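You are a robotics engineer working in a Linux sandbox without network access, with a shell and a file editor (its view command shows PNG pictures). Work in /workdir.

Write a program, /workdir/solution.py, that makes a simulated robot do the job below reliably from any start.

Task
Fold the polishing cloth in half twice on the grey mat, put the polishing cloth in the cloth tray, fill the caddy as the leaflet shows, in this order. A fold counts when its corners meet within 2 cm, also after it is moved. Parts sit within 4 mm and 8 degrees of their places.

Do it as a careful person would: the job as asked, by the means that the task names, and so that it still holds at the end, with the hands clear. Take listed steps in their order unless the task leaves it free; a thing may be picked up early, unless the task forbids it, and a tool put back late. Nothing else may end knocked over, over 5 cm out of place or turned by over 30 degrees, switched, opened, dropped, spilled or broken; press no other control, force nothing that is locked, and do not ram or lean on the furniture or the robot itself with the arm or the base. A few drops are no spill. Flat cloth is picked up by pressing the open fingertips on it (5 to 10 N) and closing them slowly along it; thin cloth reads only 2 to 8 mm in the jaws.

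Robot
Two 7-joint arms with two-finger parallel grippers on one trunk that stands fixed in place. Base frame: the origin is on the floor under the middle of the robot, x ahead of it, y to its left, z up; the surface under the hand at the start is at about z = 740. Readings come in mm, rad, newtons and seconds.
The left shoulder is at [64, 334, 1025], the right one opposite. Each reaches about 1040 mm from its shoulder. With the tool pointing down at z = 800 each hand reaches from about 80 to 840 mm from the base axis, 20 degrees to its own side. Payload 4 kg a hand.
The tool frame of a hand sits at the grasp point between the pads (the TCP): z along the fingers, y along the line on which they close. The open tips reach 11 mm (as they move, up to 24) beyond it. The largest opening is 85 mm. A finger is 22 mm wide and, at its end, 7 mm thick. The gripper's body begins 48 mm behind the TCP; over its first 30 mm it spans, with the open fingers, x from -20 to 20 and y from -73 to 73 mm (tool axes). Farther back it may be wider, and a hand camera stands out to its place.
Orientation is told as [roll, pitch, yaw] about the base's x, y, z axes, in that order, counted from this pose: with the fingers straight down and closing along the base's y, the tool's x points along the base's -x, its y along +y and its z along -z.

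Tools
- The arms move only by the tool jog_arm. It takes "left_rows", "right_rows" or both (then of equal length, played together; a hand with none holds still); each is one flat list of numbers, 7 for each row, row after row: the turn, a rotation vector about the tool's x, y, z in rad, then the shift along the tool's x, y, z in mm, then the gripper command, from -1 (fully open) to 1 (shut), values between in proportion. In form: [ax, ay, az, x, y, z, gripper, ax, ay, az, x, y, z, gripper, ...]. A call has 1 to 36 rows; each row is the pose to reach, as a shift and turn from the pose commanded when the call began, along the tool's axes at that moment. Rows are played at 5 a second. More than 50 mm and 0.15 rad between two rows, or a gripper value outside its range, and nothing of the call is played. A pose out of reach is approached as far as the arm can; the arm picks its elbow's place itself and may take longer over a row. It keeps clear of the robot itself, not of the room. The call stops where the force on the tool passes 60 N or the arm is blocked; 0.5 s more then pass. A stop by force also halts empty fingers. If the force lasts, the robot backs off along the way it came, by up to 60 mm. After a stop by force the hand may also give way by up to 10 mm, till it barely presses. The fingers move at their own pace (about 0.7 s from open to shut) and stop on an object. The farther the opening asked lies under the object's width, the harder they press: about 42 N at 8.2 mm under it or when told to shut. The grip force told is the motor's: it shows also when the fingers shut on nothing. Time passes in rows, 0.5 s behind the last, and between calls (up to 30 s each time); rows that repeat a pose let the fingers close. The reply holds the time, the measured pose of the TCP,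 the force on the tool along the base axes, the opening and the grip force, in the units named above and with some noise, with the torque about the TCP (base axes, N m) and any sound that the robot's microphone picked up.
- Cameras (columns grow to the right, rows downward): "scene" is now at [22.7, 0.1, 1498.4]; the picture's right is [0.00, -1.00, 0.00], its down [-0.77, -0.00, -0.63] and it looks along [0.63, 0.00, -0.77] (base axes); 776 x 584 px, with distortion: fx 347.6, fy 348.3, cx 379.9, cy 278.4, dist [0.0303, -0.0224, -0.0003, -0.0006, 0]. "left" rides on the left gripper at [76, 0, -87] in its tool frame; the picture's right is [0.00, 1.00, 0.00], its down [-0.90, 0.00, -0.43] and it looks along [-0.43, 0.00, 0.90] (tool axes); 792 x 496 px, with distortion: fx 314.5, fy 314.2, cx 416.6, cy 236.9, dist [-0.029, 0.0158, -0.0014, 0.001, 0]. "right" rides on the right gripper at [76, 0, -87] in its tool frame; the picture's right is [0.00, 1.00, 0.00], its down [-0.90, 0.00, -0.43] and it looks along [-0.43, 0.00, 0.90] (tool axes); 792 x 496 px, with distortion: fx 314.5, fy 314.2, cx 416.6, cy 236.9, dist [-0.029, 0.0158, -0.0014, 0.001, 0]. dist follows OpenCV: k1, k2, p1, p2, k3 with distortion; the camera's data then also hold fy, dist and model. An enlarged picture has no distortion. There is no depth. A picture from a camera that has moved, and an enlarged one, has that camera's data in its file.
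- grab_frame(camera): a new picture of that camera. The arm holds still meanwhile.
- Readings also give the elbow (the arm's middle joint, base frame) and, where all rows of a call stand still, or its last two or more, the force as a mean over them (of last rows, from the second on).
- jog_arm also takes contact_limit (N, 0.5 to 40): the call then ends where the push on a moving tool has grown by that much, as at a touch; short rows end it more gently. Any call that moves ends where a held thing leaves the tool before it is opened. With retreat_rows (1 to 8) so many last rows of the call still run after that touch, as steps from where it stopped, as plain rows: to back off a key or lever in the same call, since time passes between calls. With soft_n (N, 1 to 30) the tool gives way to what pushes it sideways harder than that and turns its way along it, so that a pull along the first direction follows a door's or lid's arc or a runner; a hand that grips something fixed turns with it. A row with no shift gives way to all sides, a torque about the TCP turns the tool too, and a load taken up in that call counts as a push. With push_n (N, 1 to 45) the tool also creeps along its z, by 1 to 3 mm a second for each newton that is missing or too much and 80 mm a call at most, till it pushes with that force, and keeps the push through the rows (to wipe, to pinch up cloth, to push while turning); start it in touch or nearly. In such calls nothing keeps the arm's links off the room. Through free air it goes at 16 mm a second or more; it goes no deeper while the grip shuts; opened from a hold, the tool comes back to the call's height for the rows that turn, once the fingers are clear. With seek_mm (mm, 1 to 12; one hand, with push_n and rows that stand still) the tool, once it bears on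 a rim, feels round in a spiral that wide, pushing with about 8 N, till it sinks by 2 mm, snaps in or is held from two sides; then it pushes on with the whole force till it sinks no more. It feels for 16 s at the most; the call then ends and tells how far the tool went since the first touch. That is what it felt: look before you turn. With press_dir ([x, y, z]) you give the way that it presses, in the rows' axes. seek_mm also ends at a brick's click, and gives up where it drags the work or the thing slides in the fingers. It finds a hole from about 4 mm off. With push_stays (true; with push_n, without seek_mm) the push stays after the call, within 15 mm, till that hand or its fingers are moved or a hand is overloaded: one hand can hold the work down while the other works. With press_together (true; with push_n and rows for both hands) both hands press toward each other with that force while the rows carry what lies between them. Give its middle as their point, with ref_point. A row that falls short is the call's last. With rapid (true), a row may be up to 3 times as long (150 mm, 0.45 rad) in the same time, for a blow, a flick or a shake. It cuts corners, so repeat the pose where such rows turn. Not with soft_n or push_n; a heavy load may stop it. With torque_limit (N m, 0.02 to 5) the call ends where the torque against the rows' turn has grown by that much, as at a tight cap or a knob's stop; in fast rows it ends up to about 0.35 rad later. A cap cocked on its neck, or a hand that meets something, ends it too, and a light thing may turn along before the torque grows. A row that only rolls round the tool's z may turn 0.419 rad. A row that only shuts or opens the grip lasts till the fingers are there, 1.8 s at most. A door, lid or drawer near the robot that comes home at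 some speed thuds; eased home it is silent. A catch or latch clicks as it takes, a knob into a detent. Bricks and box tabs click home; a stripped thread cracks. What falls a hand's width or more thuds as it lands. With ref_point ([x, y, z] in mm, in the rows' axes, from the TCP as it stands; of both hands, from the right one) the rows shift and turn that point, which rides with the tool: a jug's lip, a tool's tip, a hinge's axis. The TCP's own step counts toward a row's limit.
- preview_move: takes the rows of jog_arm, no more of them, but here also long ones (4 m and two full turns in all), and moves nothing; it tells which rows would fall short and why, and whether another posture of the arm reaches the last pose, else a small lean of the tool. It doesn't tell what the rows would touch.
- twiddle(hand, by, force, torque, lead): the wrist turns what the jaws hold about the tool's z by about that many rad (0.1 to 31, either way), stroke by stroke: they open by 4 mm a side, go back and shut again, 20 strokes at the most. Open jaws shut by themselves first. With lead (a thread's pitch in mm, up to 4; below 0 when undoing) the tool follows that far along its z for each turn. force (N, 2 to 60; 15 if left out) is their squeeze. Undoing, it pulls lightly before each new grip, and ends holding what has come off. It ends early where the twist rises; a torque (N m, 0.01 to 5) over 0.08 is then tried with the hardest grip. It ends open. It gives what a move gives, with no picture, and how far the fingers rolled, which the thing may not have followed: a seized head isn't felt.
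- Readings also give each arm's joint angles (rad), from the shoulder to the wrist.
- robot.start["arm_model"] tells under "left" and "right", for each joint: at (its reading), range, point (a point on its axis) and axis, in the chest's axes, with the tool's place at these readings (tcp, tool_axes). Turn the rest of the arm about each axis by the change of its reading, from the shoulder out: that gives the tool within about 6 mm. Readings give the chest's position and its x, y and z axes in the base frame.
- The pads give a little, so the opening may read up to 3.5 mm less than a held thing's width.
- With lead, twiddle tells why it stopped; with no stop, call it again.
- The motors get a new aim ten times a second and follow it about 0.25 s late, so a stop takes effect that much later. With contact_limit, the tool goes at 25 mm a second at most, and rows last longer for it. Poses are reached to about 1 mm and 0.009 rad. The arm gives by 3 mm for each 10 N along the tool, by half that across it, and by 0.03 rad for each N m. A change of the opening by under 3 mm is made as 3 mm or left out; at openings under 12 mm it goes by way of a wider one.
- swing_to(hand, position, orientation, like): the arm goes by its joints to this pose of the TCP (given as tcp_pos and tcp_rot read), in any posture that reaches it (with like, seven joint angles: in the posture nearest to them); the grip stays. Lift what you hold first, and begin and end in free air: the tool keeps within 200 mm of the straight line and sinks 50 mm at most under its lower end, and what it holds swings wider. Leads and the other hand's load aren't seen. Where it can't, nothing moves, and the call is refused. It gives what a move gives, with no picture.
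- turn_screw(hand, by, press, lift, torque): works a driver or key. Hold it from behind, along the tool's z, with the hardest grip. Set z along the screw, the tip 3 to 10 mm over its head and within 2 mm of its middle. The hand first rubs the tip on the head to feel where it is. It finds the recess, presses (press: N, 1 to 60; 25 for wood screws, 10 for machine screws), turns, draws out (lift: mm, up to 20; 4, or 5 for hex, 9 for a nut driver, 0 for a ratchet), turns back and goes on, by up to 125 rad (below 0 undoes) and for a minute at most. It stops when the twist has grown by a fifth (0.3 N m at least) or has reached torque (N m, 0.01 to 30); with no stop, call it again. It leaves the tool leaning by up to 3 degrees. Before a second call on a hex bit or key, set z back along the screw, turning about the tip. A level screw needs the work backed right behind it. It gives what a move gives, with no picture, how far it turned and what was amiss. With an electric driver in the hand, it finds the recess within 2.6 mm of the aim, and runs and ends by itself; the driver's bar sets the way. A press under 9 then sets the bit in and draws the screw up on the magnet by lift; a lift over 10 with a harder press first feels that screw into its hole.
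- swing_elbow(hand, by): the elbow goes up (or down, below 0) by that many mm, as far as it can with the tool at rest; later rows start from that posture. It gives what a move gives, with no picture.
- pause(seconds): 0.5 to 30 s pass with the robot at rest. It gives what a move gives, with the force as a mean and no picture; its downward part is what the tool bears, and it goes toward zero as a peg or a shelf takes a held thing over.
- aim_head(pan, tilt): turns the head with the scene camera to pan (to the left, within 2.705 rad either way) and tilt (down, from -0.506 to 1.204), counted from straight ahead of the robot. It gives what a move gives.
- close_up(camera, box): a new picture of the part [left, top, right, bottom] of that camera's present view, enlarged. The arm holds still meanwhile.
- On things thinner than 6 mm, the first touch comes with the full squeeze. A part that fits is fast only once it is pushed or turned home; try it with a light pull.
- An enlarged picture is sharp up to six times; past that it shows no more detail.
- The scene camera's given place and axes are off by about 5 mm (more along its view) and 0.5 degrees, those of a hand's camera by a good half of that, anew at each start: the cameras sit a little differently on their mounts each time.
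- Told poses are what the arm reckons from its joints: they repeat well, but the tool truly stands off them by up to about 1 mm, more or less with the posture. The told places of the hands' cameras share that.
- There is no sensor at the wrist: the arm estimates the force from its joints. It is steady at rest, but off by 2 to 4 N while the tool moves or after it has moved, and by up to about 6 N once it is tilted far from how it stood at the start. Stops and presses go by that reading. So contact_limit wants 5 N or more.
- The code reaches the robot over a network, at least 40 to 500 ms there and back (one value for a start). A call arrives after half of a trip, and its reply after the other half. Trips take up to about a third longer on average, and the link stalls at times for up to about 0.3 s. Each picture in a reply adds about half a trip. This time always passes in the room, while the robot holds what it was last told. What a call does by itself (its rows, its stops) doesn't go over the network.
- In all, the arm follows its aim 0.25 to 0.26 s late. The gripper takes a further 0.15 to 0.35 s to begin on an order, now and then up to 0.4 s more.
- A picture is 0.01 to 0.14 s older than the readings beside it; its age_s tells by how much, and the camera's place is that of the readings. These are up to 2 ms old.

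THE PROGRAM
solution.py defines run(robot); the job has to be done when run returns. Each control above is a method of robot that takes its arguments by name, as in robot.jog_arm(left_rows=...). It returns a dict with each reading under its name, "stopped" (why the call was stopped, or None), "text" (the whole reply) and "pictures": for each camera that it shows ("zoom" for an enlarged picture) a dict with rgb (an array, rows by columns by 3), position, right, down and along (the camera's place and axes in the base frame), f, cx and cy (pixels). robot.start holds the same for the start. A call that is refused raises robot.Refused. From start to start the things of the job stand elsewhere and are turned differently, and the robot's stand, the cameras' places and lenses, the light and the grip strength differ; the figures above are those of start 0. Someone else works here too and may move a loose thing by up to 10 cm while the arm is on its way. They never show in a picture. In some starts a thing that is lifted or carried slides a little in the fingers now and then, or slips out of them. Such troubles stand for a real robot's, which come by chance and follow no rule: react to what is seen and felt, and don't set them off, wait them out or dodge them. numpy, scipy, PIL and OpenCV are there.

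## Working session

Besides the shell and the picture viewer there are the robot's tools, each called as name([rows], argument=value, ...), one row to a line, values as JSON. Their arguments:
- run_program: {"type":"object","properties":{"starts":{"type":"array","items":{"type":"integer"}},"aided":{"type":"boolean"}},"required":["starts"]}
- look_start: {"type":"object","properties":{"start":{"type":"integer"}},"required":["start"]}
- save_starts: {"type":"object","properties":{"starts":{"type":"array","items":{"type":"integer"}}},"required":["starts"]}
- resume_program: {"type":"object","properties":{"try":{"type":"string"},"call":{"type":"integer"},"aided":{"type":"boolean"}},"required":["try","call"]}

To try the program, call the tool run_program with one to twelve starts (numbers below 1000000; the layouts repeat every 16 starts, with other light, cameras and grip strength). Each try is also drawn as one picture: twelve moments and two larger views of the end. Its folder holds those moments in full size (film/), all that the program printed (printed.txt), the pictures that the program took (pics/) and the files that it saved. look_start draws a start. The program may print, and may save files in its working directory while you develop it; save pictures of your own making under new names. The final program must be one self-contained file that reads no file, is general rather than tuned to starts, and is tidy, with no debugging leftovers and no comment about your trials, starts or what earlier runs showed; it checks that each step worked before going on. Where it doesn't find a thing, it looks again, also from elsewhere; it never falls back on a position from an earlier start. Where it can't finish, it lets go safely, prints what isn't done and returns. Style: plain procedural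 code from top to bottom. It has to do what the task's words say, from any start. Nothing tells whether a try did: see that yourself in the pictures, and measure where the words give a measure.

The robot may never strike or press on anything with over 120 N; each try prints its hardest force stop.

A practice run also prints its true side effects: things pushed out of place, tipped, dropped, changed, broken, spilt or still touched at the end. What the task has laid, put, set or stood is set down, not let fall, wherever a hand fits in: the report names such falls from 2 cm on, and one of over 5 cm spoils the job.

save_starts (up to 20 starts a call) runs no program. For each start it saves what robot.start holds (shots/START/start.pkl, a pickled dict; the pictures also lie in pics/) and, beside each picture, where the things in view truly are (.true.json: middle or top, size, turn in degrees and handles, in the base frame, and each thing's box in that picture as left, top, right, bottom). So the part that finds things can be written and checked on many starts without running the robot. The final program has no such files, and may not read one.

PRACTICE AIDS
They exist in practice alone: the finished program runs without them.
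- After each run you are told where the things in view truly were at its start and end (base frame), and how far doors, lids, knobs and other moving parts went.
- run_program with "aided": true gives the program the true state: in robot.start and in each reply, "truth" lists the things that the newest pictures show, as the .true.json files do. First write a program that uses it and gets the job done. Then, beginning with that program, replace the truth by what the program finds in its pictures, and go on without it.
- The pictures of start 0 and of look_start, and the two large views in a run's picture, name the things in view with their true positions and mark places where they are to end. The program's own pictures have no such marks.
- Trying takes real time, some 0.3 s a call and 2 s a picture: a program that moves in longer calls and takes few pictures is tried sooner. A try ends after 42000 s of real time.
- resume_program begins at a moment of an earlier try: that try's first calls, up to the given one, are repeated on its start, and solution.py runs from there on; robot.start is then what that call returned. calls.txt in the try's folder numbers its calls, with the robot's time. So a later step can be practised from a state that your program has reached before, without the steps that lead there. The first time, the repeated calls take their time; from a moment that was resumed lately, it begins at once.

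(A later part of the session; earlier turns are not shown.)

```bash
cd /workdir && cat src/a_core.py src/c_camera.py
```

```text
"""Fold the polishing cloth twice, lay it in the tray, then fill the cleaning caddy.

Lengths are in mm, angles in rad, places in the robot's base frame.
"""
import cv2
import numpy as np
from scipy.fft import irfft2, rfft2
from scipy.optimize import least_squares, minimize
from scipy.spatial.distance import cdist
from scipy.spatial.transform import Rotation

HANDS = ("left", "right")
SIDE = {"left": 1, "right": -1}
OTHER = {"left": "right", "right": "left"}
X, Y, Z = np.eye(3)
TOOL_DOWN = np.diag([-1.0, 1.0, -1.0])
TABLE = 740.0
OPEN = 85.0

SHOULDER = {"left": np.array([60.0, 332.0, 1025.0]), "right": np.array([60.0, -332.0, 1025.0])}
UPPER_ARM, FOREARM, WRIST_TO_TCP = 421.0, 314.5, 309.5
JOINT_SIGN = {"left": np.array([-1, 1, 1, 1, 1, 1, 1]), "right": np.array([1, 1, -1, 1, -1, 1, -1])}
JOINT_LIMIT = np.array([3.054, 2.199, 3.054, 2.53, 3.054, 2.042, 3.054])

MAT = (690, 910)
TRAY = (230, 22)
LEAFLET = 420
CLOTH = 315
CADDY = (204, 58, 28)
COLOURS = {"teal": (187, 19, 0.17), "red": (9, 16, 0.55), "green": (135, 32, 0.2), "yellow": (48, 14, 0.38), "blue": (209, 13, 0.33)}
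# In the leaflet's order. Shapes are rings (height, radius) from the foot up; a hole is (place along the caddy, diameter).
PARTS = {
    "cleaner bottle": {
        "colour": "teal", "width": 34, "squeeze": 28, "middle": 44, "grip": 72, "slope": 0, "label": True,
        "hole": (76, 35.6),
        "shape": [("colour", [(0, 17), (28, 17)]), ("unsure", [(28, 17), (68, 17)]), ("colour", [(68, 17), (76, 17), (82, 11)]),
                  ("white", [(82, 9.5), (97, 9.5), (112, 6.5)])]},
    "dust blower": {
        "colour": "red", "width": 50, "squeeze": 40, "middle": 57, "grip": 59, "slope": 0.2, "label": False,
        "hole": (18, 29.6),
        "shape": [("black", [(0, 14), (26, 14)]),
                  ("colour", [(26, 14), (33, 20), (44, 24), (57, 25), (70, 24.5), (81, 21), (89, 13)]),
                  ("black", [(89, 9), (98, 4)]), ("black", [(98, 4), (128, 2)])]},
    "swab tube": {
        "colour": "green", "width": 24, "squeeze": 19, "middle": 42, "grip": 72, "slope": 0, "label": True,
        "hole": (-38, 24.6),
        "shape": [("colour", [(0, 11.5), (30, 11.5)]), ("white", [(30, 11.5), (61, 11.5)]), ("colour", [(61, 11.5), (68, 11.5)]),
                  ("colour", [(68, 12.5), (83, 12.5)])]},
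    "lens brush": {
        "colour": "yellow", "width": 17, "squeeze": 9, "middle": 42, "grip": 64, "slope": 0, "label": False,
        "hole": (-84, 19),
        "shape": [("colour", [(0, 8.6), (84, 8.6)]), ("unsure", [(84, 6), (98, 6)]), ("black", [(98, 6), (115, 7.5), (125, 5)])]},
}
HOLE_DEPTH = 23

state = {}


class Failed(Exception):
    """A step did not work out."""


def need(condition, trouble):
    if not condition:
        raise Failed(trouble)


# ---------------------------------------------------------------- geometry

def vec(*values):
    return np.array(values, float)


def norm(v):
    return float(np.linalg.norm(v))


def unit(v):
    return np.asarray(v, float) / (norm(v) + 1e-12)


def level(p, z=0.0):
    return vec(p[0], p[1], z)


def heading(angle):
    return vec(np.cos(angle), np.sin(angle), 0)


def bearing(v):
    return float(np.arctan2(v[1], v[0]))


def wrap(angle):
    return (angle + np.pi) % (2 * np.pi) - np.pi


def spin(axis, angle):
    return Rotation.from_rotvec(unit(axis) * angle).as_matrix()


def turn_between(first, second):
    return Rotation.from_matrix(second @ first.T).as_rotvec()


def upright(camera_side):
    """The tool straight down, with its camera on the given side."""
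    x = unit(level(camera_side))
    return np.column_stack([x, np.cross(-Z, x), -Z])


def pointed(R, toward, angle):
    """The tool tipped so that its fingers point more toward a level direction."""
    return spin(np.cross(-Z, level(toward)), angle) @ R


def tip_length(gap):
    """How far the fingertips reach beyond the TCP at this opening."""
    return 24 - 57.15 + np.sqrt(57.15 ** 2 - (gap / 2 - 6.2) ** 2)


def tips_at(p, R, gap=0.0):
    """The waypoint that has the middle of the fingertips at p."""
    return p - tip_length(gap) * R[:, 2], R, gap


# ---------------------------------------------------------------- arms

def pose(hand):
    now = state["now"]
    R = Rotation.from_euler("xyz", now[hand + "_tcp_rot"]).as_matrix() @ TOOL_DOWN
    return np.array(now[hand + "_tcp_pos"], float), R


def tips(hand):
    p, R = pose(hand)
    return p + tip_length(state["gap"][hand]) * R[:, 2]


def width(hand):
    return state["now"][hand + "_gripper_width"]


def joints(hand):
    return np.array(state["now"][hand + "_joint angles"])


def move(ways, step=40.0, hold=0, **options):
    """Play each hand's waypoints (place, rotation, opening; None keeps it) in straight lines.

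    Returns whether the hands got there.
    """
    ways = {hand: way if isinstance(way, list) else [way] for hand, way in ways.items()}
    last = {hand: (*state["aim"][hand], state["gap"][hand]) for hand in ways}
    rows = {hand: [] for hand in ways}
    for goals in zip(*ways.values()):
        count, legs = 1, {}
        for hand, goal in zip(ways, goals):
            goal = (*goal, None, None)
            p, R, gap = (old if new is None else new for old, new in zip(last[hand], goal))
            turn = Rotation.from_matrix(last[hand][1].T @ R).as_rotvec()
            count = max(count, int(np.ceil(max(norm(p - last[hand][0]) / step, norm(turn) / 0.145))))
            legs[hand] = (*last[hand][:2], p - last[hand][0], turn, gap)
            last[hand] = (p, R, gap)
        for hand, (p, R, shift, turn, gap) in legs.items():
            rows[hand] += [(p + shift * k, R @ Rotation.from_rotvec(turn * k).as_matrix(), gap)
                           for k in np.arange(1, count + 1) / count]
    rows = {hand: played + played[-1:] * hold for hand, played in rows.items()}
    while rows[hand]:
        count = safe_rows(rows.get("right", []), 92)
        if count == 0:
            if joints("right")[5] > 0.25 and elbow_strayed("right") > 25:
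                state["now"] = state["robot"].swing_elbow(hand="right", by=150)
            count = safe_rows(rows["right"], 92) or min(safe_rows(rows["right"], 62), 4)
            need(count, "the right elbow would come too near the wall")
        lists = {}
        for hand in ways:
            p0, R0 = state["aim"][hand]
            lists[hand + "_rows"] = [
                float(number) for p, R, gap in rows[hand][:count]
                for number in (*Rotation.from_matrix(R0.T @ R).as_rotvec(), *R0.T @ (p - p0), 1 - 2 * gap / OPEN)]
        state["now"] = now = state["robot"].jog_arm(**lists, **options)
        arrived = not now["stopped"] and "out of reach" not in now["text"]
        for hand in ways:
            p, R, state["gap"][hand] = rows[hand][:count][-1]
            state["aim"][hand] = (p, R) if arrived and "push_n" not in options else pose(hand)
            del rows[hand][:count]
        if not arrived:
            return False
    return True


def arm_at(hand, angles):
    """The tool's place and rotation, the joints' places and their axes at these joint angles."""
    model, R, shift, points, axes = state["arms"][hand], np.eye(3), state["now"]["chest position"], [], []
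    for at, point, axis, angle in zip(model["at"], model["point"], model["axis"], angles):
        points.append(R @ point + shift)
        axes.append(R @ axis)
        turn = spin(axes[-1], angle - at)
        R, shift = turn @ R, turn @ (shift - points[-1]) + points[-1]
    return R @ model["tcp"] + shift, R @ np.transpose(model["tool_axes"]), np.array(points), np.array(axes)


def elbow_strayed(hand):
    """How far the elbow is from its highest place."""
    return norm(state["now"][hand + "_elbow"] - posture(hand, *state["aim"][hand])[1])


def safe_rows(rows, margin):
    """How many of these rows the right arm can play, by the least joint motion, before its elbow nears the wall."""
    angles, wall = joints("right"), state.get("wall", -490)
    first = arm_at("right", angles)[2][3, 1]
    for count, (p, R, _) in enumerate(rows[:36]):
        for _ in range(3):
            at, turned, points, axes = arm_at("right", angles)
            slopes = np.hstack([np.cross(axes, at - points) / 1000, axes]).T
            angles = angles + np.linalg.lstsq(slopes, np.append((p - at) / 1000, turn_between(turned, R)), rcond=0.01)[0]
        if points[3, 1] < min(np.clip(posture("right", p, R)[1][1] - 20, wall + 62, wall + margin), max(first - 2, wall + 56)):
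            return count
    return 36


def swing(hand, p, R):
    """Go by the joints to a pose in free air, ending with the elbow up."""
    rot = Rotation.from_matrix(R @ TOOL_DOWN).as_euler("xyz")
    state["now"] = now = state["robot"].swing_to(hand=hand, position=[float(v) for v in p], orientation=list(map(float, rot)),
                                                 like=[float(v) for v in posture(hand, p, R)[0]])
    state["aim"][hand] = pose(hand)
    need(not now["stopped"], f"the {hand} arm was stopped on its way")


def posture(hand, p, R):
    """Joint angles, elbow place and room to the arm's limits (rad) at a pose, with the elbow up."""
    wrist, shoulder = p - WRIST_TO_TCP * R[:, 2], SHOULDER[hand]
    span, line = norm(wrist - shoulder), unit(wrist - shoulder)
    hinge = unit(np.cross(Z, line))
    along = min((UPPER_ARM ** 2 - FOREARM ** 2 + span ** 2) / (2 * span), UPPER_ARM)
    upper = along * line + np.sqrt(UPPER_ARM ** 2 - along ** 2) * np.cross(line, hinge)
    fore = unit(wrist - shoulder - upper)
    M = np.array([np.cross(hinge, fore), hinge, fore]) @ R @ np.diag([-1.0, -1.0, 1.0])
    angles = vec(bearing(line), np.arctan2(upper @ unit(level(line)), upper[2]), 0, np.arccos(np.clip(fore @ unit(upper), -1, 1)),
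                 np.arctan2(M[1, 2], M[0, 2]), np.arccos(np.clip(M[2, 2], -1, 1)), np.arctan2(M[2, 1], -M[2, 0]))
    room = min(*(JOINT_LIMIT - np.abs(angles)), angles[3] - 0.1, angles[5] - 0.2)
    return angles * JOINT_SIGN[hand], shoulder + upper, room


# ---------------------------------------------------------------- cameras

def view_of(picture):
    return {"place": np.array(picture["position"], float), "f": picture["f"], "rgb": picture["rgb"],
            "axes": np.array([picture["right"], picture["down"], picture["along"]], float),
            "centre": vec(picture["cx"], picture["cy"])}


def project(view, points):
    d = (points - view["place"]) @ view["axes"].T
    return view["centre"] + view["f"] * d[..., :2] / np.maximum(d[..., 2:], 10)


def unproject(view, pixels, z):
    """Where the rays through these pixels meet the level z."""
    d = (np.asarray(pixels, float) - view["centre"]) / view["f"]
    rays = d @ view["axes"][:2] + view["axes"][2]
    return view["place"] + rays * (z - view["place"][2]) / np.minimum(rays[..., 2:], -1e-3)


def sample(view, image, points):
    pixels = project(view, points).astype(np.float32)
    return cv2.remap(image, pixels[..., 0], pixels[..., 1], cv2.INTER_LINEAR, borderMode=cv2.BORDER_REPLICATE)


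def grid(xs, ys, z):
    return np.stack(np.broadcast_arrays(xs[:, None], ys[None, :], z), axis=-1)


def corrected(view, fix):
    """The view with its camera shifted and turned (in its own axes) to where it truly sits."""
    return dict(view, place=view["place"] + fix[:3] @ view["axes"],
                axes=Rotation.from_rotvec(fix[3:]).as_matrix() @ view["axes"])


def look(camera, centre, radius):
    """An enlarged picture of the ball round centre, with its colours balanced on what is grey."""
    whole = state["cameras"][camera]
    if camera != "scene":
        p, R = pose(camera)
        whole = dict(whole, place=p + R @ whole["place"], axes=whole["axes"] @ R.T)
    size = vec(*whole["rgb"].shape[1::-1])
    reach = radius * whole["f"] / max((centre - whole["place"]) @ whole["axes"][2], 1)
    half = size / 2 * np.clip(2 * reach / size[1], 1 / 6, 1)
    middle = np.clip(project(whole, centre), half, size - half)
    box = [int(v) for v in (*(middle - half), *(middle + half))]
    picture = state["robot"].close_up(camera=camera, box=box)["pictures"]["zoom"]
    return develop(corrected(view_of(picture), state["fix"][camera]))


def develop(view):
    rgb = cv2.GaussianBlur(view["rgb"].astype(np.float32) + 4, (0, 0), 0.8)
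    few = rgb[::6, ::6].reshape(-1, 3)
    grey = few[(few.min(axis=1) > 0.72 * few.max(axis=1)) & (few.min(axis=1) > 70)]
    rgb /= np.median(grey, axis=0) if len(grey) > 50 else 150
    hue, saturation, value = cv2.split(cv2.cvtColor(rgb, cv2.COLOR_RGB2HSV))
    return dict(view, hue=hue, saturation=saturation, value=value, tone=np.log(rgb.min(axis=2)))


def evidence(view, colour):
    """For each pixel, from -1 to 1, whether it has that colour; 0 where it is too dark to tell."""
    hue, spread, saturation = COLOURS[colour]
    near = (spread - np.abs((view["hue"] - hue + 180) % 360 - 180)) / 5
    sure = np.clip((view["value"] - 0.25) / 0.15, 0, 1)
    return np.clip(np.minimum(near, (view["saturation"] - saturation) / 0.1), -1, 1) * sure


def blobs(mask, bridge=1):
    """The pixels (column, row) of each patch of a mask, the largest first."""
    joined = cv2.dilate(mask.astype(np.uint8), np.ones((bridge, bridge), np.uint8))
    _, labels, stats, _ = cv2.connectedComponentsWithStats(joined)
    found = [np.argwhere((labels == k) & mask)[:, ::-1] for k in 1 + np.argsort(-stats[1:, 4])[:10]]
    return sorted((pixels for pixels in found if len(pixels) > 25), key=len, reverse=True)


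def best_fit(score, guess, steps):
    """The numbers near guess that give the highest score, and that score."""
    guess, steps = np.array(guess, float), np.array(steps, float)
    for size in (1.0, -0.3):
        start = np.vstack([np.zeros(len(guess)), size * np.eye(len(guess))])
        fit = minimize(lambda q: -score(guess + q * steps), start[0], method="Nelder-Mead",
                       options={"initial_simplex": start, "xatol": 0.02, "fatol": 1e9, "maxfev": 250})
        guess = guess + fit.x * steps
    return guess, -fit.fun


def contrast(view, image, points, outward, reach):
    """From -1 to 1, how much darker the picture is just outside these edge points than inside."""
    steps = (reach * 0.45 ** np.arange(4))[:, None, None] * outward
    drop = sample(view, image, points - steps) - sample(view, image, points + steps)
    return float(np.mean(np.tanh(drop / 0.25)))


def calibrate_hand_camera(hand):
    """Find where the camera truly sits from the edges of the open fingers against the mat."""
    p, R = pose(hand)
    state["fix"][hand] = np.zeros(6)
    view = look(hand, p + 4 * R[:, 2], 36)
    edges = [((x, side * OPEN / 2, 11), (0, 0, -1)) for side in (1, -1) for x in np.linspace(-6, 6, 12)]
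    edges += [((-11, side * OPEN / 2, z), (1, 0, 0)) for side in (1, -1) for z in np.linspace(-12, 5, 12)]
    points, inward = np.swapaxes(edges, 0, 1) @ R.T
    image, shifts = np.log(view["value"]), [np.zeros(3), 6 * Z, -6 * Z, 4 * Y, -4 * Y]
    for reach in (14, 3):
        def score(shift):
            return contrast(corrected(view, vec(*shift, 0, 0, 0)), image, p + points, inward, reach) - (norm(shift) / 60) ** 2
        shift, quality = max((best_fit(score, shift, [reach / 5] * 3) for shift in shifts), key=lambda fit: fit[1])
        shifts = [shift]
    note('handcal', hand, shift, quality) #dbg
    state["fix"][hand] = vec(*shift, 0, 0, 0)
    return quality > 0.4
```

```bash
cd /workdir && cat src/g_cloth.py | head -420
```

```text
# ---------------------------------------------------------------- room for the cloth

def spot(ahead, left, up=0.0):
    """A place counted from where the middle of the cloth's near edge is to lie."""
    return state["origin"] + vec(ahead, left, up)


def intrusion(spheres, depth, half_width):
    """How far these balls reach into a patch of the folding area."""
    ahead, left, _ = (spheres[:, :3] - state["origin"]).T
    return np.max(np.minimum(depth - ahead, left + half_width) + spheres[:, 3])


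def in_the_way(name, foot, axis):
    return intrusion(part_spheres(name, foot, axis), 370, 255 if axis[2] > 0.9 else 180) > 0


def find_tray_again():
    tray = find_tray(look("scene", state["tray"], 330))
    need(tray is not None, "the tray is not to be seen")
    state["tray"], state["tray turn"] = tray


def move_away(name, room):
    """Set a part down outside the folding area, with that much room round it."""
    standing = state["parts"][name][1][2] > 0.9 or name != "lens brush"
    goals = [place for p in free_spots(name, lambda p: p[1] < spot(0, -200)[1])
             for place in ([(p, Z)] if standing else [lying(name, *p[:2], turn) for turn in (np.pi, -np.pi / 2)])]
    others = obstacles(name)
    _, goal = best_goal(name, [goal for goal in goals if not in_the_way(name, *goal) and distance(part_spheres(name, *goal), others) > room
                               and on_mat(goal[0], 15) and on_mat(goal[0] + 125 * goal[1], 15)][:12])
    need(goal, f"there is no place to put the {name}")
    shift_part(name, *goal)


def make_room():
    """Choose the folding area, to the right of the tray, and move out of it whatever is in the way."""
    for _ in range(8):
        survey()
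        find_tray_again()
        edge = state["tray"][1] - TRAY[0] / 2 * (1 + abs(np.sin(state["tray turn"])))
        state["origin"] = vec(np.clip(395, state["front"] + 55, state["front"] + 120), min(edge - 207, state["wall"] + 530), TABLE)
        name = next((name for name, place in state["parts"].items() if in_the_way(name, *place)), None)
        middle, angle = state["caddy"]
        caddy = caddy_spheres(middle, angle)
        blocks = intrusion(caddy, 150, 160) > 0
        shifts = sorted((vec(x, -y, 0) for x in range(0, 200, 10) for y in range(0, 160, 10)), key=norm)
        shifts = [shift for patch in [(200, 197)] + [(162, 172)] * bool(blocks) for shift in shifts if intrusion(caddy + [*shift, 0], *patch) < 0]
        if intrusion(caddy, 190, 185) > 0 and shift_caddy(shifts):
            continue
        if name:
            move_away(name, 15)
        elif blocks and state["parts"]:
            move_away(min(state["parts"], key=lambda name: distance(part_spheres(name, *state["parts"][name]), caddy)), 60)
        else:
            return


def return_caddy():
    """Carry the caddy back if it had to make way for the cloth."""
    for _ in range(3):
        if norm(state["caddy shift"]) > 20:
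            survey()
            shift_caddy([-share * state["caddy shift"] for share in (1, 0.8, 0.6)])


# ---------------------------------------------------------------- seeing the cloth

def cloth_outline(centre, radius):
    """The outline of the cloth as the head sees it against the mat, with a point for each mm or so."""
    view = look("scene", centre, radius)
    cells = grid(state["front"] + np.arange(-2, 520), state["wall"] + np.arange(40, MAT[1] + 40), TABLE + 2)
    yellow = np.pad(evidence(view, "yellow")[1:-1, 1:-1], 1, constant_values=-1)
    if "lens brush" in state["parts"]:
        foot, axis = state["parts"]["lens brush"]
        handle = project(view, foot + rings([(-4, 12), (90, 12)]) @ axes_along(axis).T)
        cv2.fillConvexPoly(yellow, cv2.convexHull(handle.astype(np.int32)), -1)
    mask = cv2.morphologyEx((sample(view, yellow, cells) > 0).astype(np.uint8), cv2.MORPH_CLOSE, np.ones((3, 3)))
    contours = [c for c in cv2.findContours(mask, cv2.RETR_EXTERNAL, cv2.CHAIN_APPROX_NONE)[0] if cv2.contourArea(c) > 3000]
    need(contours, "the cloth is not to be seen")
    columns, rows = max(contours, key=cv2.contourArea)[:, 0].T
    note('truth', true_corners() - state['origin'] if TRUTH else 0) #dbg
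    return level(cells[0, 0], TABLE) + np.column_stack([rows, columns, 0 * rows])


def tip_toward(outline, way):
    """The cloth's farthest point that way, and the way into the cloth from there."""
    points = np.roll(outline, -np.argmax(outline @ way), axis=0)
    inward = unit(unit(points[35:70].mean(axis=0) - points[0]) + unit(points[-70:-35].mean(axis=0) - points[0]) - 0.3 * unit(way))
    return points[0], inward


def corner_toward(outline, way):
    """The cloth's corner that way, and how far in mm it is from a flat, square one."""
    points = np.roll(outline, -np.argmax(outline @ way), axis=0)[:, :2].astype(np.float32)
    lines = [cv2.fitLine(side, cv2.DIST_HUBER, 0, 0.01, 0.01)[:, 0] for side in (points[18:85], points[-85:-18])]
    normals = np.array([(line[1], -line[0]) for line in lines])
    meeting = np.linalg.lstsq(normals, [normal @ line[2:] for normal, line in zip(normals, lines)], rcond=None)[0]
    gaps = np.linalg.norm(points - meeting, axis=1)
    return level(points[gaps.argmin()], TABLE), gaps.min() + 25 * abs(normals[0] @ normals[1])


def near_edge(outline):
    """The cloth's near corners by hand, the ways along that edge (leftward) and off it, and the worst flaw in mm."""
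    found = {hand: corner_toward(outline, SIDE[hand] * Y - X) for hand in HANDS}
    corners = {hand: found[hand][0] for hand in HANDS}
    along = unit(corners["left"] - corners["right"])
    flaws = [flaw for _, flaw in found.values()] + [abs(norm(corners["left"] - corners["right"]) - CLOTH) / 2]
    note('edge', *[c - state['origin'] for c in corners.values()], np.array(flaws)) #dbg
    return corners, along, np.cross(along, Z), max(flaws)


# ---------------------------------------------------------------- handling the cloth

def slant(hand, inward, forward=0.0):
    """The tool closing along x, with its camera outward and its fingers pointing inward and forward."""
    return pointed(pointed(upright(SIDE[hand] * Y), -SIDE[hand] * Y, inward), X, forward)


def closing_along(hand, way):
    """The tool straight down and closing that way, with its camera outward or away from the robot."""
    side = np.cross(Z, way)
    return upright(side * np.sign(side @ (X + 1.5 * SIDE[hand] * Y)))


def within_reach(hand, place):
    return norm(level(place - SHOULDER[hand])) < 735


def step_aside(*hands):
    """Take the hands up and out to their own sides."""
    need(move({hand: [(level(state["aim"][hand][0], max(state["aim"][hand][0][2], 830)),), (spot(20, SIDE[hand] * 300, 190), upright(X), 30)]
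               for hand in hands}, step=48), "a hand was stopped on its way")


def sweep(grips, layers, tilt):
    """Pin the cloth with one finger and sweep its edge against that finger with the other, which is tilted down a little."""
    press = 2 + 0.8 * (layers > 1)
    above, down, shut = {}, {}, {}
    for hand, (edge, inward, bite) in grips.items():
        R, gap = closing_along(hand, inward), bite + 10 + 2 * layers
        stretch = level(edge + bite * inward - SHOULDER[hand])
        lean = np.clip((norm(stretch) - 705) / 250, 0.15 * (OTHER[hand] in state["pinching"] and R[0, 0] > 0.95), 0.2)
        R = pointed(pointed(R, inward, tilt), R[:, 0], lean * np.sign(stretch @ R[:, 0]))

        def at(opening, height=0):
            reach = bite - opening / 2
            return tips_at(level(edge + reach * inward, TABLE + height - press + 10 * lean + (opening / 2 + 7) * tilt), R, opening)
        above[hand], down[hand] = [at(gap, 100)] * bool(norm(tips(hand) - edge) > 60) + [at(gap, 26)], at(gap)
        shut[hand] = [at(opening) for opening in np.linspace(gap, 0, 7)[1:]]
    need(move(above, step=48), "a hand was stopped on its way to the cloth")
    move(down, step=6, hold=1, contact_limit=22)
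    need(all(tips(hand)[2] < TABLE + 14 for hand in grips), "a finger met something on its way to the cloth")
    note('F', *[state['now'][hand + '_wrist_force'][2] for hand in grips]) #dbg
    move(shut, hold=2)
    note('W', layers, *[width(hand) for hand in grips]) #dbg
    state["pinching"].update({hand: bite for hand, (_, _, bite) in grips.items()})


def pinch(grips, layers=1):
    """Take hold of the cloth; a grip is a point of its edge, the way into it and how far in to pin it.

    A hand that shuts on nothing tries again with more tilt. Returns whether all hold.
    """
    tilt = 0.012 if layers == 1 else 0.07
    for more in (0, 0.02, 0.035):
        sweep(grips, layers, tilt + more)
        grips = {hand: (edge, inward, bite + 3) for hand, (edge, inward, bite) in grips.items() if width(hand) < 0.9}
        if not grips:
            return True
        move({hand: (state["aim"][hand][0] + 20 * Z,) for hand in grips})
    return False


def release(*hands):
    """Open the fingers a little and draw them up without dragging the cloth."""
    move({hand: (state["aim"][hand][0] + 3 * Z, None, 24) for hand in hands}, hold=1)
    ways = {}
    for hand in hands:
        p, R = state["aim"][hand]
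        ways[hand] = [(p + 25 * Z - 8 * level(R[:, 2]), None, 36), (p + 70 * Z - 20 * level(R[:, 2]),)]
        state["pinching"].pop(hand, None)
    move(ways, step=20)


def carry(ways, **options):
    """Move the fingertips that pinch the cloth through these places and rotations."""
    arrived = move({hand: [tips_at(p, R) for p, R in way] for hand, way in ways.items()}, **options)
    need(all(width(hand) > 0.7 for hand in ways), "the cloth slipped")
    need(arrived or "contact_limit" in options, "a hand was stopped as it carried the cloth")


def carry_abreast(span, way, aside=0.0, **options):
    """Carry the cloth with the hands side by side; the way is a list of (ahead, up, slant)."""
    carry({hand: [(spot(ahead, aside + SIDE[hand] * span / 2, up), slant(hand, inward, inward / 5 + max(spot(ahead, 0)[0] - 680, 0) / 400))
                  for ahead, up, inward in way] for hand in HANDS}, **options)


def lay_out(span, aside=0.0, drag=0.0):
    """Lay the hanging cloth down away from the robot, so that its lowest part is nearest, and look at it."""
    if span > 330:
        carry_abreast(span, [(-20, 235, 0.5), (40, 175, 0.3), (155, 85, 0.15)], step=30)
        carry_abreast(span - 15, [(190, 62, 0.12)])
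    else:
        carry_abreast(span, [(-20 - drag, 298, 0.6), (85 - drag, 205, 0.6), (225 - drag, 80, 0.3), (262, 52, 0.3)], aside, step=30)
    return cloth_outline(spot(110, 0), 230)


def straighten(span, outline):
    """Lay the cloth, held by two corners, down anew till its near edge lies straight and centred. Returns its outline or None."""
    aside = 0.0
    for tries in range(3):
        corners, along, _, flaw = near_edge(outline)
        off_centre = (corners["left"] + corners["right"])[1] / 2 - spot(0, 0)[1]
        if flaw < 11 + 2 * tries and -15 < off_centre < 8 and along[1] > 0.99:
            return outline
        if tries < 2:
            aside = np.clip(aside - off_centre * (flaw < 16), -40, 40)
            carry_abreast(span, [(105, 260, 0.6), (55, 335, 0.6), (-20, 335, 0.6)], aside, hold=4)
            outline = lay_out(span, aside, 55)
    return None


def take_near_side():
    """Pinch the cloth as it lies: its nearest tip with the right hand, its edge near the leftmost tip with the left."""
    step_aside(*HANDS)
    outline = cloth_outline(spot(150, 40), 400)
    near, inward = tip_toward(outline, -X - 0.5 * Y)
    left = tip_toward(outline, Y)[0]
    along = unit(left - near)
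    back = np.cross(along, Z)
    side = outline[np.abs((left - outline) @ along - 55) < 2]
    need(pinch({"right": (near, inward, 33)}), "the fingers can't get hold of the cloth")
    carry({"right": [(tips("right") + 8 * Z, pointed(state["aim"]["right"][1], Y - 0.5 * X, 0.3))]})
    need(pinch({"left": (side[np.argmin(side @ back)], back, 38)}), "the fingers can't get hold of the cloth")


def hang_taut():
    """Lift the cloth by both grips and draw them apart till it is taut. Returns their distance."""
    span = min(norm(tips("left") - tips("right")), 380)
    carry_abreast(span, [(110, 150, 0.3), (90, 340, 0.6), (-20, 365, 0.6)], hold=1)
    carry_abreast(min(span + 120, 410), [(-20, 365, 0.6)], step=2.2, contact_limit=5)
    note('taut', span, norm(tips("left") - tips("right")), state['now']['left_wrist_force'], state['now']['right_wrist_force']) #dbg
    span = norm(tips("left") - tips("right")) - 5
    carry_abreast(span, [(-20, 365, 0.6)], hold=4)
    return span


def trail(hand):
    """Let the cloth hang from one hand and lay it down so that its lowest part lies near the other. Returns its outline."""
    step_aside(OTHER[hand])
    carry({hand: [(spot(ahead, SIDE[hand] * out, up), slant(hand, inward, inward / 5))
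                  for ahead, out, up, inward in ((150, 110, 220, 0.45), (20, 40, 365, 0.6), (0, 20, 365, 0.6), (0, 20, 365, 0.6),
                                                 (90, 70, 240, 0.6), (230, 170, 55, 0.6))]}, step=30)
    return cloth_outline(spot(110, 0), 230)


def can_take(hand, tip, inward):
    """Whether this hand gets at a tip of the cloth while the other holds its far side."""
    ahead, left, _ = tip - state["origin"]
    return -SIDE[hand] * left < min(120, 150 - 1.2 * ahead) and within_reach(hand, tip + 32 * inward)


def spread():
    """Lay the cloth out flat, whatever state it is in, and keep hold of its far corners. Returns its outline.

    Whichever way a cloth hangs, its lowest point is a corner. So each hand in turn takes the lowest point,
    till they hold the two ends of one edge.
    """
    take_near_side()
    hand, by_corner = "right", dict.fromkeys(HANDS, False)
    for _ in range(8):
        span = hang_taut()
        outline = lay_out(span, drag=30 * (255 < span < 308))
        corners, along, back, flaw = near_edge(outline)
        open_wide = span < 310 and along[1] > 0.9 and flaw < 20
        if 255 < span < 308 and along[1] > 0.9 and flaw < (45 if all(by_corner.values()) else 12):
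            if min(corner[0] for corner in corners.values()) < spot(16, 0)[0]:
                outline, open_wide = straighten(span, outline), True
                if outline is not None:
                    return outline
        if open_wide:
            carry_abreast(span, [(235, 36, 0.3)])
            release(*HANDS)
            step_aside(*HANDS)
            outline = cloth_outline(spot(110, 0), 230)
            corners, along, back, _ = near_edge(outline)
            grips = {hand: (corners[hand], unit(back - SIDE[hand] * along), 32) for hand in HANDS}
            flaws = {hand: corner_toward(outline, SIDE[hand] * Y - X)[1] for hand in HANDS}
        else:
            if by_corner[hand] and not can_take(hand, *tip_toward(outline, -X)):
                hand = OTHER[hand]
            if span <= 330:
                carry_abreast(span, [(240, 48, 0.6)])
            release(hand)
            if not can_take(hand, *tip_toward(outline, -X)):
                outline = trail(OTHER[hand])
            tip, inward = tip_toward(outline, -X)
            grips, flaws = {hand: (tip, inward, 32)}, {hand: corner_toward(outline, -X)[1]}
            note('tip', hand, tip - state['origin'], inward, flaws[hand]) #dbg
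            hand = OTHER[hand]
        need(pinch(grips), "the fingers can't get hold of the cloth")
        by_corner.update({hand: flaw < 14 and width(hand) < 3.6 for hand, flaw in flaws.items()})
    raise Failed("the cloth won't lie flat")


def fold_once(outline):
    """Bring the far corners, which the hands hold, back onto the near ones. Returns these and the ways along and off their edge."""
    corners, along, back, _ = near_edge(outline)
    span = np.clip(norm(tips("left") - tips("right")), 262, 285)
    middle, ways = (corners["left"] + corners["right"]) / 2 - 5 * along, {}
    for hand in HANDS:
        inset = state["pinching"][hand] / np.sqrt(2) + 2
        R0 = state["aim"][hand][1]
        turn = turn_between(R0, pointed(closing_along(hand, back - SIDE[hand] * along), 0.1 * back - SIDE[hand] * along, 0.25))
        ways[hand] = [(middle + ahead * back + SIDE[hand] * (span / 2 + 5 * share) * along + up * Z, Rotation.from_rotvec(turn * share).as_matrix() @ R0)
                      for ahead, up, share in ((240, 78, 0), (190, 105, 0.1), (140, 110, 0.3), (85, 80, 0.6), (inset + 14, 35, 0.9), (inset, 10, 1))]
    if not succeeds(carry, ways, step=30, hold=1):
        need(all(norm(tips(hand) - way[-1][0]) < 100 for hand, way in ways.items()), "the cloth slipped")
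        move({hand: tips_at(*way[-1]) for hand, way in ways.items()}, step=20)
    release(*HANDS)
    return corners, along, back


def pat(places, height):
    """Tip over what stands up at the top layer's rim and press it flat; a place is a point of the rim and the way in."""
    def way(*stops):
        return {hand: [tips_at(level(place + inside * inward, TABLE + height + up), upright(state["aim"][hand][1][:, 0])) for inside, up in stops]
                for hand, (place, inward) in places.items()}

    need(move(way((42, 60), (42, 25)), step=48), "a hand was stopped on its way to the cloth")
    move(way((40, 13), (12, 11), (8, 6), (8, -3.5)), step=10, hold=1)
    note('F', *[state['now'][hand + '_wrist_force'][2] for hand in places]) #dbg
    move(way((8, 15), (8, 50)))


def rub(strokes, height):
    """Draw the top layer along with the shut fingertips; a stroke is a place and a shift. Short ones are left out."""
    strokes = {hand: stroke for hand, stroke in strokes.items() if norm(stroke[1]) > 3.5}

    def way(*stops):
        return {hand: [tips_at(level(place + share * shift, TABLE + height + up), upright(state["aim"][hand][1][:, 0])) for share, up in stops]
                for hand, (place, shift) in strokes.items()}

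    if strokes:
        note('rub', *[x for hand, (p, s) in strokes.items() for x in (hand, p - state['origin'], s)]) #dbg
        need(move(way((0, 70), (0, 30)), step=48), "a hand was stopped on its way to the cloth")
        move(way((0, 10), (0, -2), (0, -2), (1, -2)), step=8, hold=1)
        note('F', *[state['now'][hand + '_wrist_force'][2] for hand in strokes]) #dbg
        move(way((1, 15), (1, 60)), step=45)


def peek(places, height):
    """Look aslant at near corners of the cloth; a place is a corner and its side. Returns where the top layer's and the lowest lie."""
    views = {hand: [] for hand in places}
    for out, up, tip in ((30, 190, -0.3), (125, 150, 0.12)):
        ways, centres = {}, {}
        for hand, (corner, side) in places.items():
            outward, centres[hand] = heading(2.1 * side), level(corner + 12 * X - 8 * side * Y, TABLE + height)
            R = pointed(upright(outward), -outward, max(tip, 0))
            eye = centres[hand] + out * outward + up * Z
            ways[hand] = [(eye - R @ state["cameras"][hand]["place"], R, OPEN)]
        need(move(ways, step=48, hold=1), "a hand was stopped on its way")
        for hand in places:
            views[hand].append(look(hand, centres[hand], 58))
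    return {hand: layer_corners(views[hand], corner, side, height) for hand, (corner, side) in places.items()}


def match_corners(corners, along, back):
    """Rub the top layer till its corners lie on the two below, a little to the right for the turn that follows. Returns the lower two."""
    inward = {hand: unit(back - SIDE[hand] * along) for hand in HANDS}
    pat({hand: (corners[hand], inward[hand]) for hand in HANDS}, 4)
    for tries in range(5):
        seen = peek({hand: (corners[hand], SIDE[hand]) for hand in HANDS}, 4)
        tops, corners = ({hand: seen[hand][layer] for hand in HANDS} for layer in (0, 1))
        errors = {hand: corners[hand] - (5.5 + 2.5 * SIDE[hand]) * along - tops[hand] for hand in HANDS}
        note('errors', *errors.values()) #dbg
        need(max(map(norm, errors.values())) < 60, "the first fold is far out")
        left, right = (errors[hand] @ along for hand in HANDS)
        aside, stretch = 0.4 * left + 0.6 * right, max(left - right - 8, 0) / 2
        if max(abs(aside), stretch, *(abs(error @ back) for error in errors.values())) < 4.5 + 2 * tries:
            return corners
        rub({hand: (tops[hand] + 110 * back - 22 * SIDE[hand] * along, 1.3 * max(errors[hand] @ back, 0) * back) for hand in HANDS}, 4)
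        rub({hand: (tops[hand] + max(errors[hand] @ back, 0) * back + 28 * inward[hand],
                    1.2 * max(SIDE[hand] * aside + stretch, 0) * SIDE[hand] * along + min(errors[hand] @ back, 0) * back) for hand in HANDS}, 4)
    raise Failed("the corners of the first fold won't meet")


def fold_again(corners, near=64, bite=41):
    """Take the left end of the doubled cloth with both hands and turn it over onto the right end, like a page."""
    along = unit(corners["left"] - corners["right"])
    back = np.cross(along, Z)
    step_aside(*HANDS)
    outline = cloth_outline(spot(80, 0), 200)

    def rim(end, ahead):
        points = outline[np.abs((outline - corners[end]) @ back - ahead) < 6]
        need(len(points), "the cloth is not where it was")
        return corners[end] + ahead * back + SIDE[end] * np.max(SIDE[end] * (points - corners[end]) @ along) * along

    depth = np.max(((outline - corners["left"]) @ back)[(corners["left"] - outline) @ along < 60], initial=0) - 7
    note('depth', depth) #dbg
    need(130 < depth < 180, "the first fold is not in half")
    places = {"left": depth - 14, "right": near}
    for hand, ahead in places.items():
        need(pinch({hand: (rim("left", ahead), -along, bite)}, layers=2), "the fingers missed the cloth")
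        if hand == "left":
            carry({hand: [(tips(hand) + 14 * Z, pointed(pointed(upright(back), -back, 0.2), -along, 0.9))]})
    ends = {"left": rim("right", places["left"] - 2) + (state["pinching"]["left"] + 5) * along,
            "right": corners["right"] + (places["right"] - 4) * back + ((corners["left"] - tips("right")) @ along + 11) * along}
    short = (norm(level(ends["left"] - SHOULDER["left"])) - 690) / 290
    lasts = {"left": pointed(pointed(upright(back), back, np.clip(short / 2, -0.1, 0.2)), -along, max(short + 0.1, 0.54)),
             "right": pointed(pointed(upright(back), back, 0.15 + np.clip(short / 2, 0, 0.15)), along, 0.36)}
    ways = {}
    for hand, end in ends.items():
        start, first = level(tips(hand), TABLE), state["aim"][hand][1]
        turn = turn_between(first, lasts[hand])
        ways[hand] = [(start + share * (end - start) + up * Z, Rotation.from_rotvec(turn * share).as_matrix() @ first)
```

```bash
cd /workdir && sed -n 420,470p src/g_cloth.py; cat src/x_run.py src/z_dev.py
```

```text
        ways[hand] = [(start + share * (end - start) + up * Z, Rotation.from_rotvec(turn * share).as_matrix() @ first)
                      for share, up in ((0.1, 38), (0.3, 74), (0.5, 90), (0.7, 76), (0.88, 45), (1, 17))]
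    carry(ways, step=30, hold=1)
    move({hand: (state["aim"][hand][0] + 3 * Z, None, 26) for hand in HANDS}, hold=1)
    state["pinching"].clear()
    wiped = {hand: state["aim"][hand][0] - 46 * along - 6 * Z for hand in HANDS}
    move({"left": [(wiped["left"],), (wiped["left"] + vec(0, 40, 60),)],
          "right": [(wiped["right"],), (wiped["right"] + 60 * Z, pointed(upright(X), X, 0.15))]}, step=15)
    step_aside("left")
    for ahead in (places["right"], 14):
        pat({"right": (corners["right"] + ahead * back, along)}, 8)
    return along


def match_top_corner(hand, corner, along, height):
    """Rub the uppermost of the four corners onto the lowest."""
    back = np.cross(along, Z)
    diagonal = unit(along + back)
    for tries in range(4):
        top, corner = peek({hand: (corner, -1)}, height)[hand]
        error = corner + 2 * back - top
        note('error', error) #dbg
        need(norm(error) < 60, "the second fold is far out")
        if norm(error) < 6 + 2 * tries:
            return
        inward = max(error @ along, 0) * along + max(error @ back, 0) * back
        rub({hand: (top + 100 * unit(inward) + 25 * diagonal, 1.2 * inward)}, height)
        rub({hand: (top + inward + 30 * diagonal, 1.1 * (error - inward))}, height)
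        pat({hand: (corner, diagonal)}, height)


def put_in_tray(bite=28):
    """Take the folded cloth by its last crease and draw it into the tray. Returns the way from its corners to that crease."""
    step_aside(*HANDS)
    find_tray_again()
    outline = cloth_outline(spot(80, -70), 150)
    far, near = (corner_toward(outline, Y + side * X)[0] for side in (1, -1))
    inward = np.cross(unit(far - near), Z)
    crease = outline[np.argmin(np.linalg.norm(outline - (far + near) / 2 + 5 * X, axis=1))]
    need(pinch({"left": (crease, inward, bite)}, layers=3), "the fingers missed the folded cloth")
    snap("pinched", spot(80, -70), 150) #dbg
    left = heading(state["tray turn"] + np.pi / 2)
    R, end = pointed(closing_along("left", left), -left, 0.5), state["tray"] + (95 - bite) * left
    way = [tips("left") + vec(20, 10, 30), end - 190 * left + 70 * Z, end - 60 * left + 70 * Z, end + 20 * Z]
    carry({"left": [(p, R) for p in way[:2]]}, step=25) #dbg
    snap("lifted", spot(80, 0), 150); way = way[2:] #dbg
    carry({"left": [(p, R) for p in way]}, step=25, hold=1)
    release("left")
    move({"left": (spot(-20, 480, 200), upright(X))})
    return left


# ---------------------------------------------------------------- the job

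def get_ready(robot):
    """Bring the arms into a known posture, find the things and tune the cameras to the arms."""
    start = robot.start
    state.update(robot=robot, now=start, gap=dict.fromkeys(HANDS, OPEN), held=None, parts={}, seated=set(), tried=[], pinching={}, cameras={},
                 arms=start["arm_model"], fix=dict.fromkeys((*HANDS, "scene"), np.zeros(6)))
    state["aim"], state["caddy shift"] = {hand: pose(hand) for hand in HANDS}, np.zeros(3)
    for hand in HANDS:
        view, (p, R) = view_of(start["pictures"][hand]), pose(hand)
        state["cameras"][hand] = dict(view, place=R.T @ (view["place"] - p), axes=view["axes"] @ R)
    robot.aim_head(pan=0, tilt=0.9)
    state["cameras"]["scene"] = view_of(robot.grab_frame(camera="scene")["pictures"]["scene"])
    move({"left": (vec(400, 300, 1020),), "right": (vec(430, -230, 1020),)})
    swing("left", vec(300, 420, 1000), upright(X))
    swing("right", vec(380, -260, 1000), upright(X))
    move({"right": (vec(215, -320, 1000),)}, hold=1)
    view = look("scene", vec(560, -60, TABLE), 480)
    tray = find_tray(view)
    need(tray is not None, "the tray is not to be seen")
    state["tray"] = tray[0]
    find_bounds(view, tray[0])
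    note('bounds', state['front'], state['wall'], *state['leaflet']) #dbg
    survey()
    calibrate()


def calibrate():
    """Tune the hand cameras on the fingers, then the head's on where they see the tray and the caddy."""
    for _ in range(3):
        before = state["tray"], state["caddy"][0]
        R = pointed(upright(X), X, 0.5)
        travel("left", before[0] + vec(-105, 0, 220), R, OPEN)
        travel("right", vec(before[1][0] - 40, max(before[1][1], state["wall"] + 150), 950), R, OPEN)
        tuned = [calibrate_hand_camera(hand) for hand in HANDS]
        close = find_tray(look("left", before[0], 175)), find_caddy(look("right", before[1], 130))
        for hand in HANDS:
            park(hand)
        view = look("scene", (before[0] + before[1]) / 2, 380)
        seen = find_tray(view), find_caddy(view)
        need(seen[0] and seen[1], "the tray or the caddy is not to be seen")
        state["tray"], state["caddy"] = seen[0][0], seen[1]
        if all(tuned) and all(close) and all(norm(a[0] - b) < 4 for a, b in zip(seen, before)):
            break
    else:
        raise Failed("the cameras can't be tuned")
    true, pixels = np.array([place for place, _ in close]), project(view, np.array([place for place, _ in seen]))
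    doubt = vec(3, 3, 6, 0.005, 0.005, 0.005)
    state["fix"]["scene"] = doubt * least_squares(
        lambda q: np.append((project(corrected(view, q * doubt), true) - pixels) * 2, q), np.zeros(6)).x
    state["tray"], state["caddy"] = true[0], close[1]
    find_bounds(corrected(view, state["fix"]["scene"]), true[0])
    note('calib', true, state['fix']['scene'][:3], state['fix']['scene'][3:] * 1000, state['front'], state['wall']) #dbg


def succeeds(step, /, *arguments, **options):
    """Whether a step runs through without a mishap."""
    try:
        step(*arguments, **options)
    except (Failed, state["robot"].Refused) as trouble:
        note('FAILED', step.__name__, *arguments[:1] * (step is not move), trouble) #dbg
        state["trouble"] = str(trouble)
        return False
    return True


def put_back():
    """Set the held part down on a free place of the mat."""
    name, foot, _ = state["held"]
    p, R = pose("right")
    move({"right": (p + 30 * Z,)}, step=15)
    drop = min(np.min(state["load"][:, :3] @ R[2] - state["load"][:, 3]), foot @ R[2])
    poses = [(level(spot - turned @ foot, TABLE - drop), turned)
             for spot in free_spots(name, lambda place: True)[:6] for turned in (spin(Z, k * np.pi / 4) @ R for k in range(8))]
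    set_down(name, *best_pose(poses, width("right") + 15, obstacles(), R, 70)[1:])


def free_hands():
    """After a mishap: set down what is held, open the jaws and lift the hands."""
    for hand in HANDS:
        state["aim"][hand] = pose(hand)
    if state["held"] and holds(state["held"][0]) and not succeeds(put_back) and state["held"]:
        move({"right": (level(pose("right")[0], TABLE),)}, step=10, contact_limit=6)
        state["aim"]["right"] = pose("right")
        let_go()
    state["held"] = None
    if state["pinching"]:
        places = {hand: tips(hand) - state["origin"] for hand in state["pinching"]}
        ways = {hand: tips_at(spot(max(ahead, min(up, 200)), left, min(up, 35)), state["aim"][hand][1])
                for hand, (ahead, left, up) in places.items()}
        succeeds(move, ways, step=20, contact_limit=10)
        release(*places)
    for hand in HANDS:
        p, R = state["aim"][hand]
        if p[2] < 860:
            move({hand: [(p + 2 * Z, None, min(width(hand) + 15, OPEN)), (p + 2 * Z,), (p + 90 * Z,)]}, step=20)


def attempt(step, *arguments, tries=4):
    """Do a step, starting it afresh after a mishap."""
    for _ in range(tries):
        if succeeds(step, *arguments):
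            return
        succeeds(free_hands)
    raise Failed(state["trouble"])


# ---- dev only
import os, re, sys, pickle, time, traceback
say = print
LOG = []
def note(*a):
    def f(x):
        if isinstance(x, np.ndarray): return str(np.round(x, 2 if x.size and abs(x).max() < 7 else 0).tolist()).replace('.0,', ',').replace('.0]', ']').replace(' ', '')
        if isinstance(x, (float, np.floating)): return f'{x:.2f}'
        return str(x)
    with open('out.txt', 'a') as o: o.write(' '.join(f(x) for x in a) + '\n')
def variant():
    m = re.search(r'start(\d+)', os.getcwd()); return int(m.group(1)) // 16 if m else None
TRUTH = {}
def true_corners(): return np.array(TRUTH['polishing cloth']['own_corners'])
class Spy:
    def __init__(s, robot):
        s.r = robot; s.start = robot.start; s.Refused = robot.Refused; s.n = 0; s.t0 = time.time(); s.clock = 0
        for t in robot.start.get('truth', []): TRUTH[t['name']] = t
    def __getattr__(s, name):
        def call(**kw):
            who = '<'.join(f.name for f in traceback.extract_stack()[::-1][1:5] if f.name not in ('move', 'look', 'run', '<module>', '<listcomp>'))
            try: r = getattr(s.r, name)(**kw)
            except s.Refused as e: note('REFUSED', name, who, e); raise
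            s.n += 1; s.clock = r.get('clock', s.clock)
            for t in r.get('truth') or []: TRUTH[t['name']] = t
            e = dict(n=s.n, name=name, who=who, kw=kw, r={k: v for k, v in r.items() if k != 'pictures'}, aim=dict(state.get('aim', {})))
            e['state'] = pickle.dumps({k: v for k, v in state.items() if k not in ('robot', 'cameras', 'now')})
            for k, p in (r.get('pictures') or {}).items():
                e['pic'] = dict(p, rgb=cv2.imencode('.jpg', np.ascontiguousarray(p['rgb']), [1, 97, cv2.IMWRITE_JPEG_SAMPLING_FACTOR, cv2.IMWRITE_JPEG_SAMPLING_FACTOR_444])[1]); e['fix'] = dict(state.get('fix', {}))
            with open('log.pkl', 'ab') as o: pickle.dump(e, o)
            t = f'#{s.n} [{s.clock:.0f} {time.time()-s.t0:.0f}] {name[:5]} {who}'
            if 'left_tcp_pos' in r:
                for h in HANDS:
                    if h + '_rows' in kw or kw.get('hand') == h:
                        t += f" |{h[0]} {r[h+'_tcp_pos']} F{np.round(r[h+'_wrist_force']).astype(int).tolist()} w{r[h+'_gripper_width']} e{np.round(r[h+'_elbow']).astype(int).tolist()} j{np.min(JOINT_LIMIT-np.abs(r[h+'_joint angles'])):.2f}"
                ex = [l for l in r['text'].split('\n') if l and not l.startswith(('clock', 'left_', 'right_', 'chest', 'head', 'left joints', 'right joints', 'truth'))]
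                t += ' ' + ' '.join(ex)[:260]
            else: t += ' ' + kw.get('camera', '')
            note(t.replace(', ', ','))
            return r
        return call
main_run = globals().get('run')
def run(robot):
    try: (globals().get('experiment') or main_run)(Spy(robot))
    except Exception:
        note(traceback.format_exc()); say(traceback.format_exc()[-600:])
def snap(tag, c, r):
    look('scene', c, r)
    if TRUTH: note('K', tag, true_corners() - state['origin'], TRUTH['polishing cloth']['top_z'] - 740)
```

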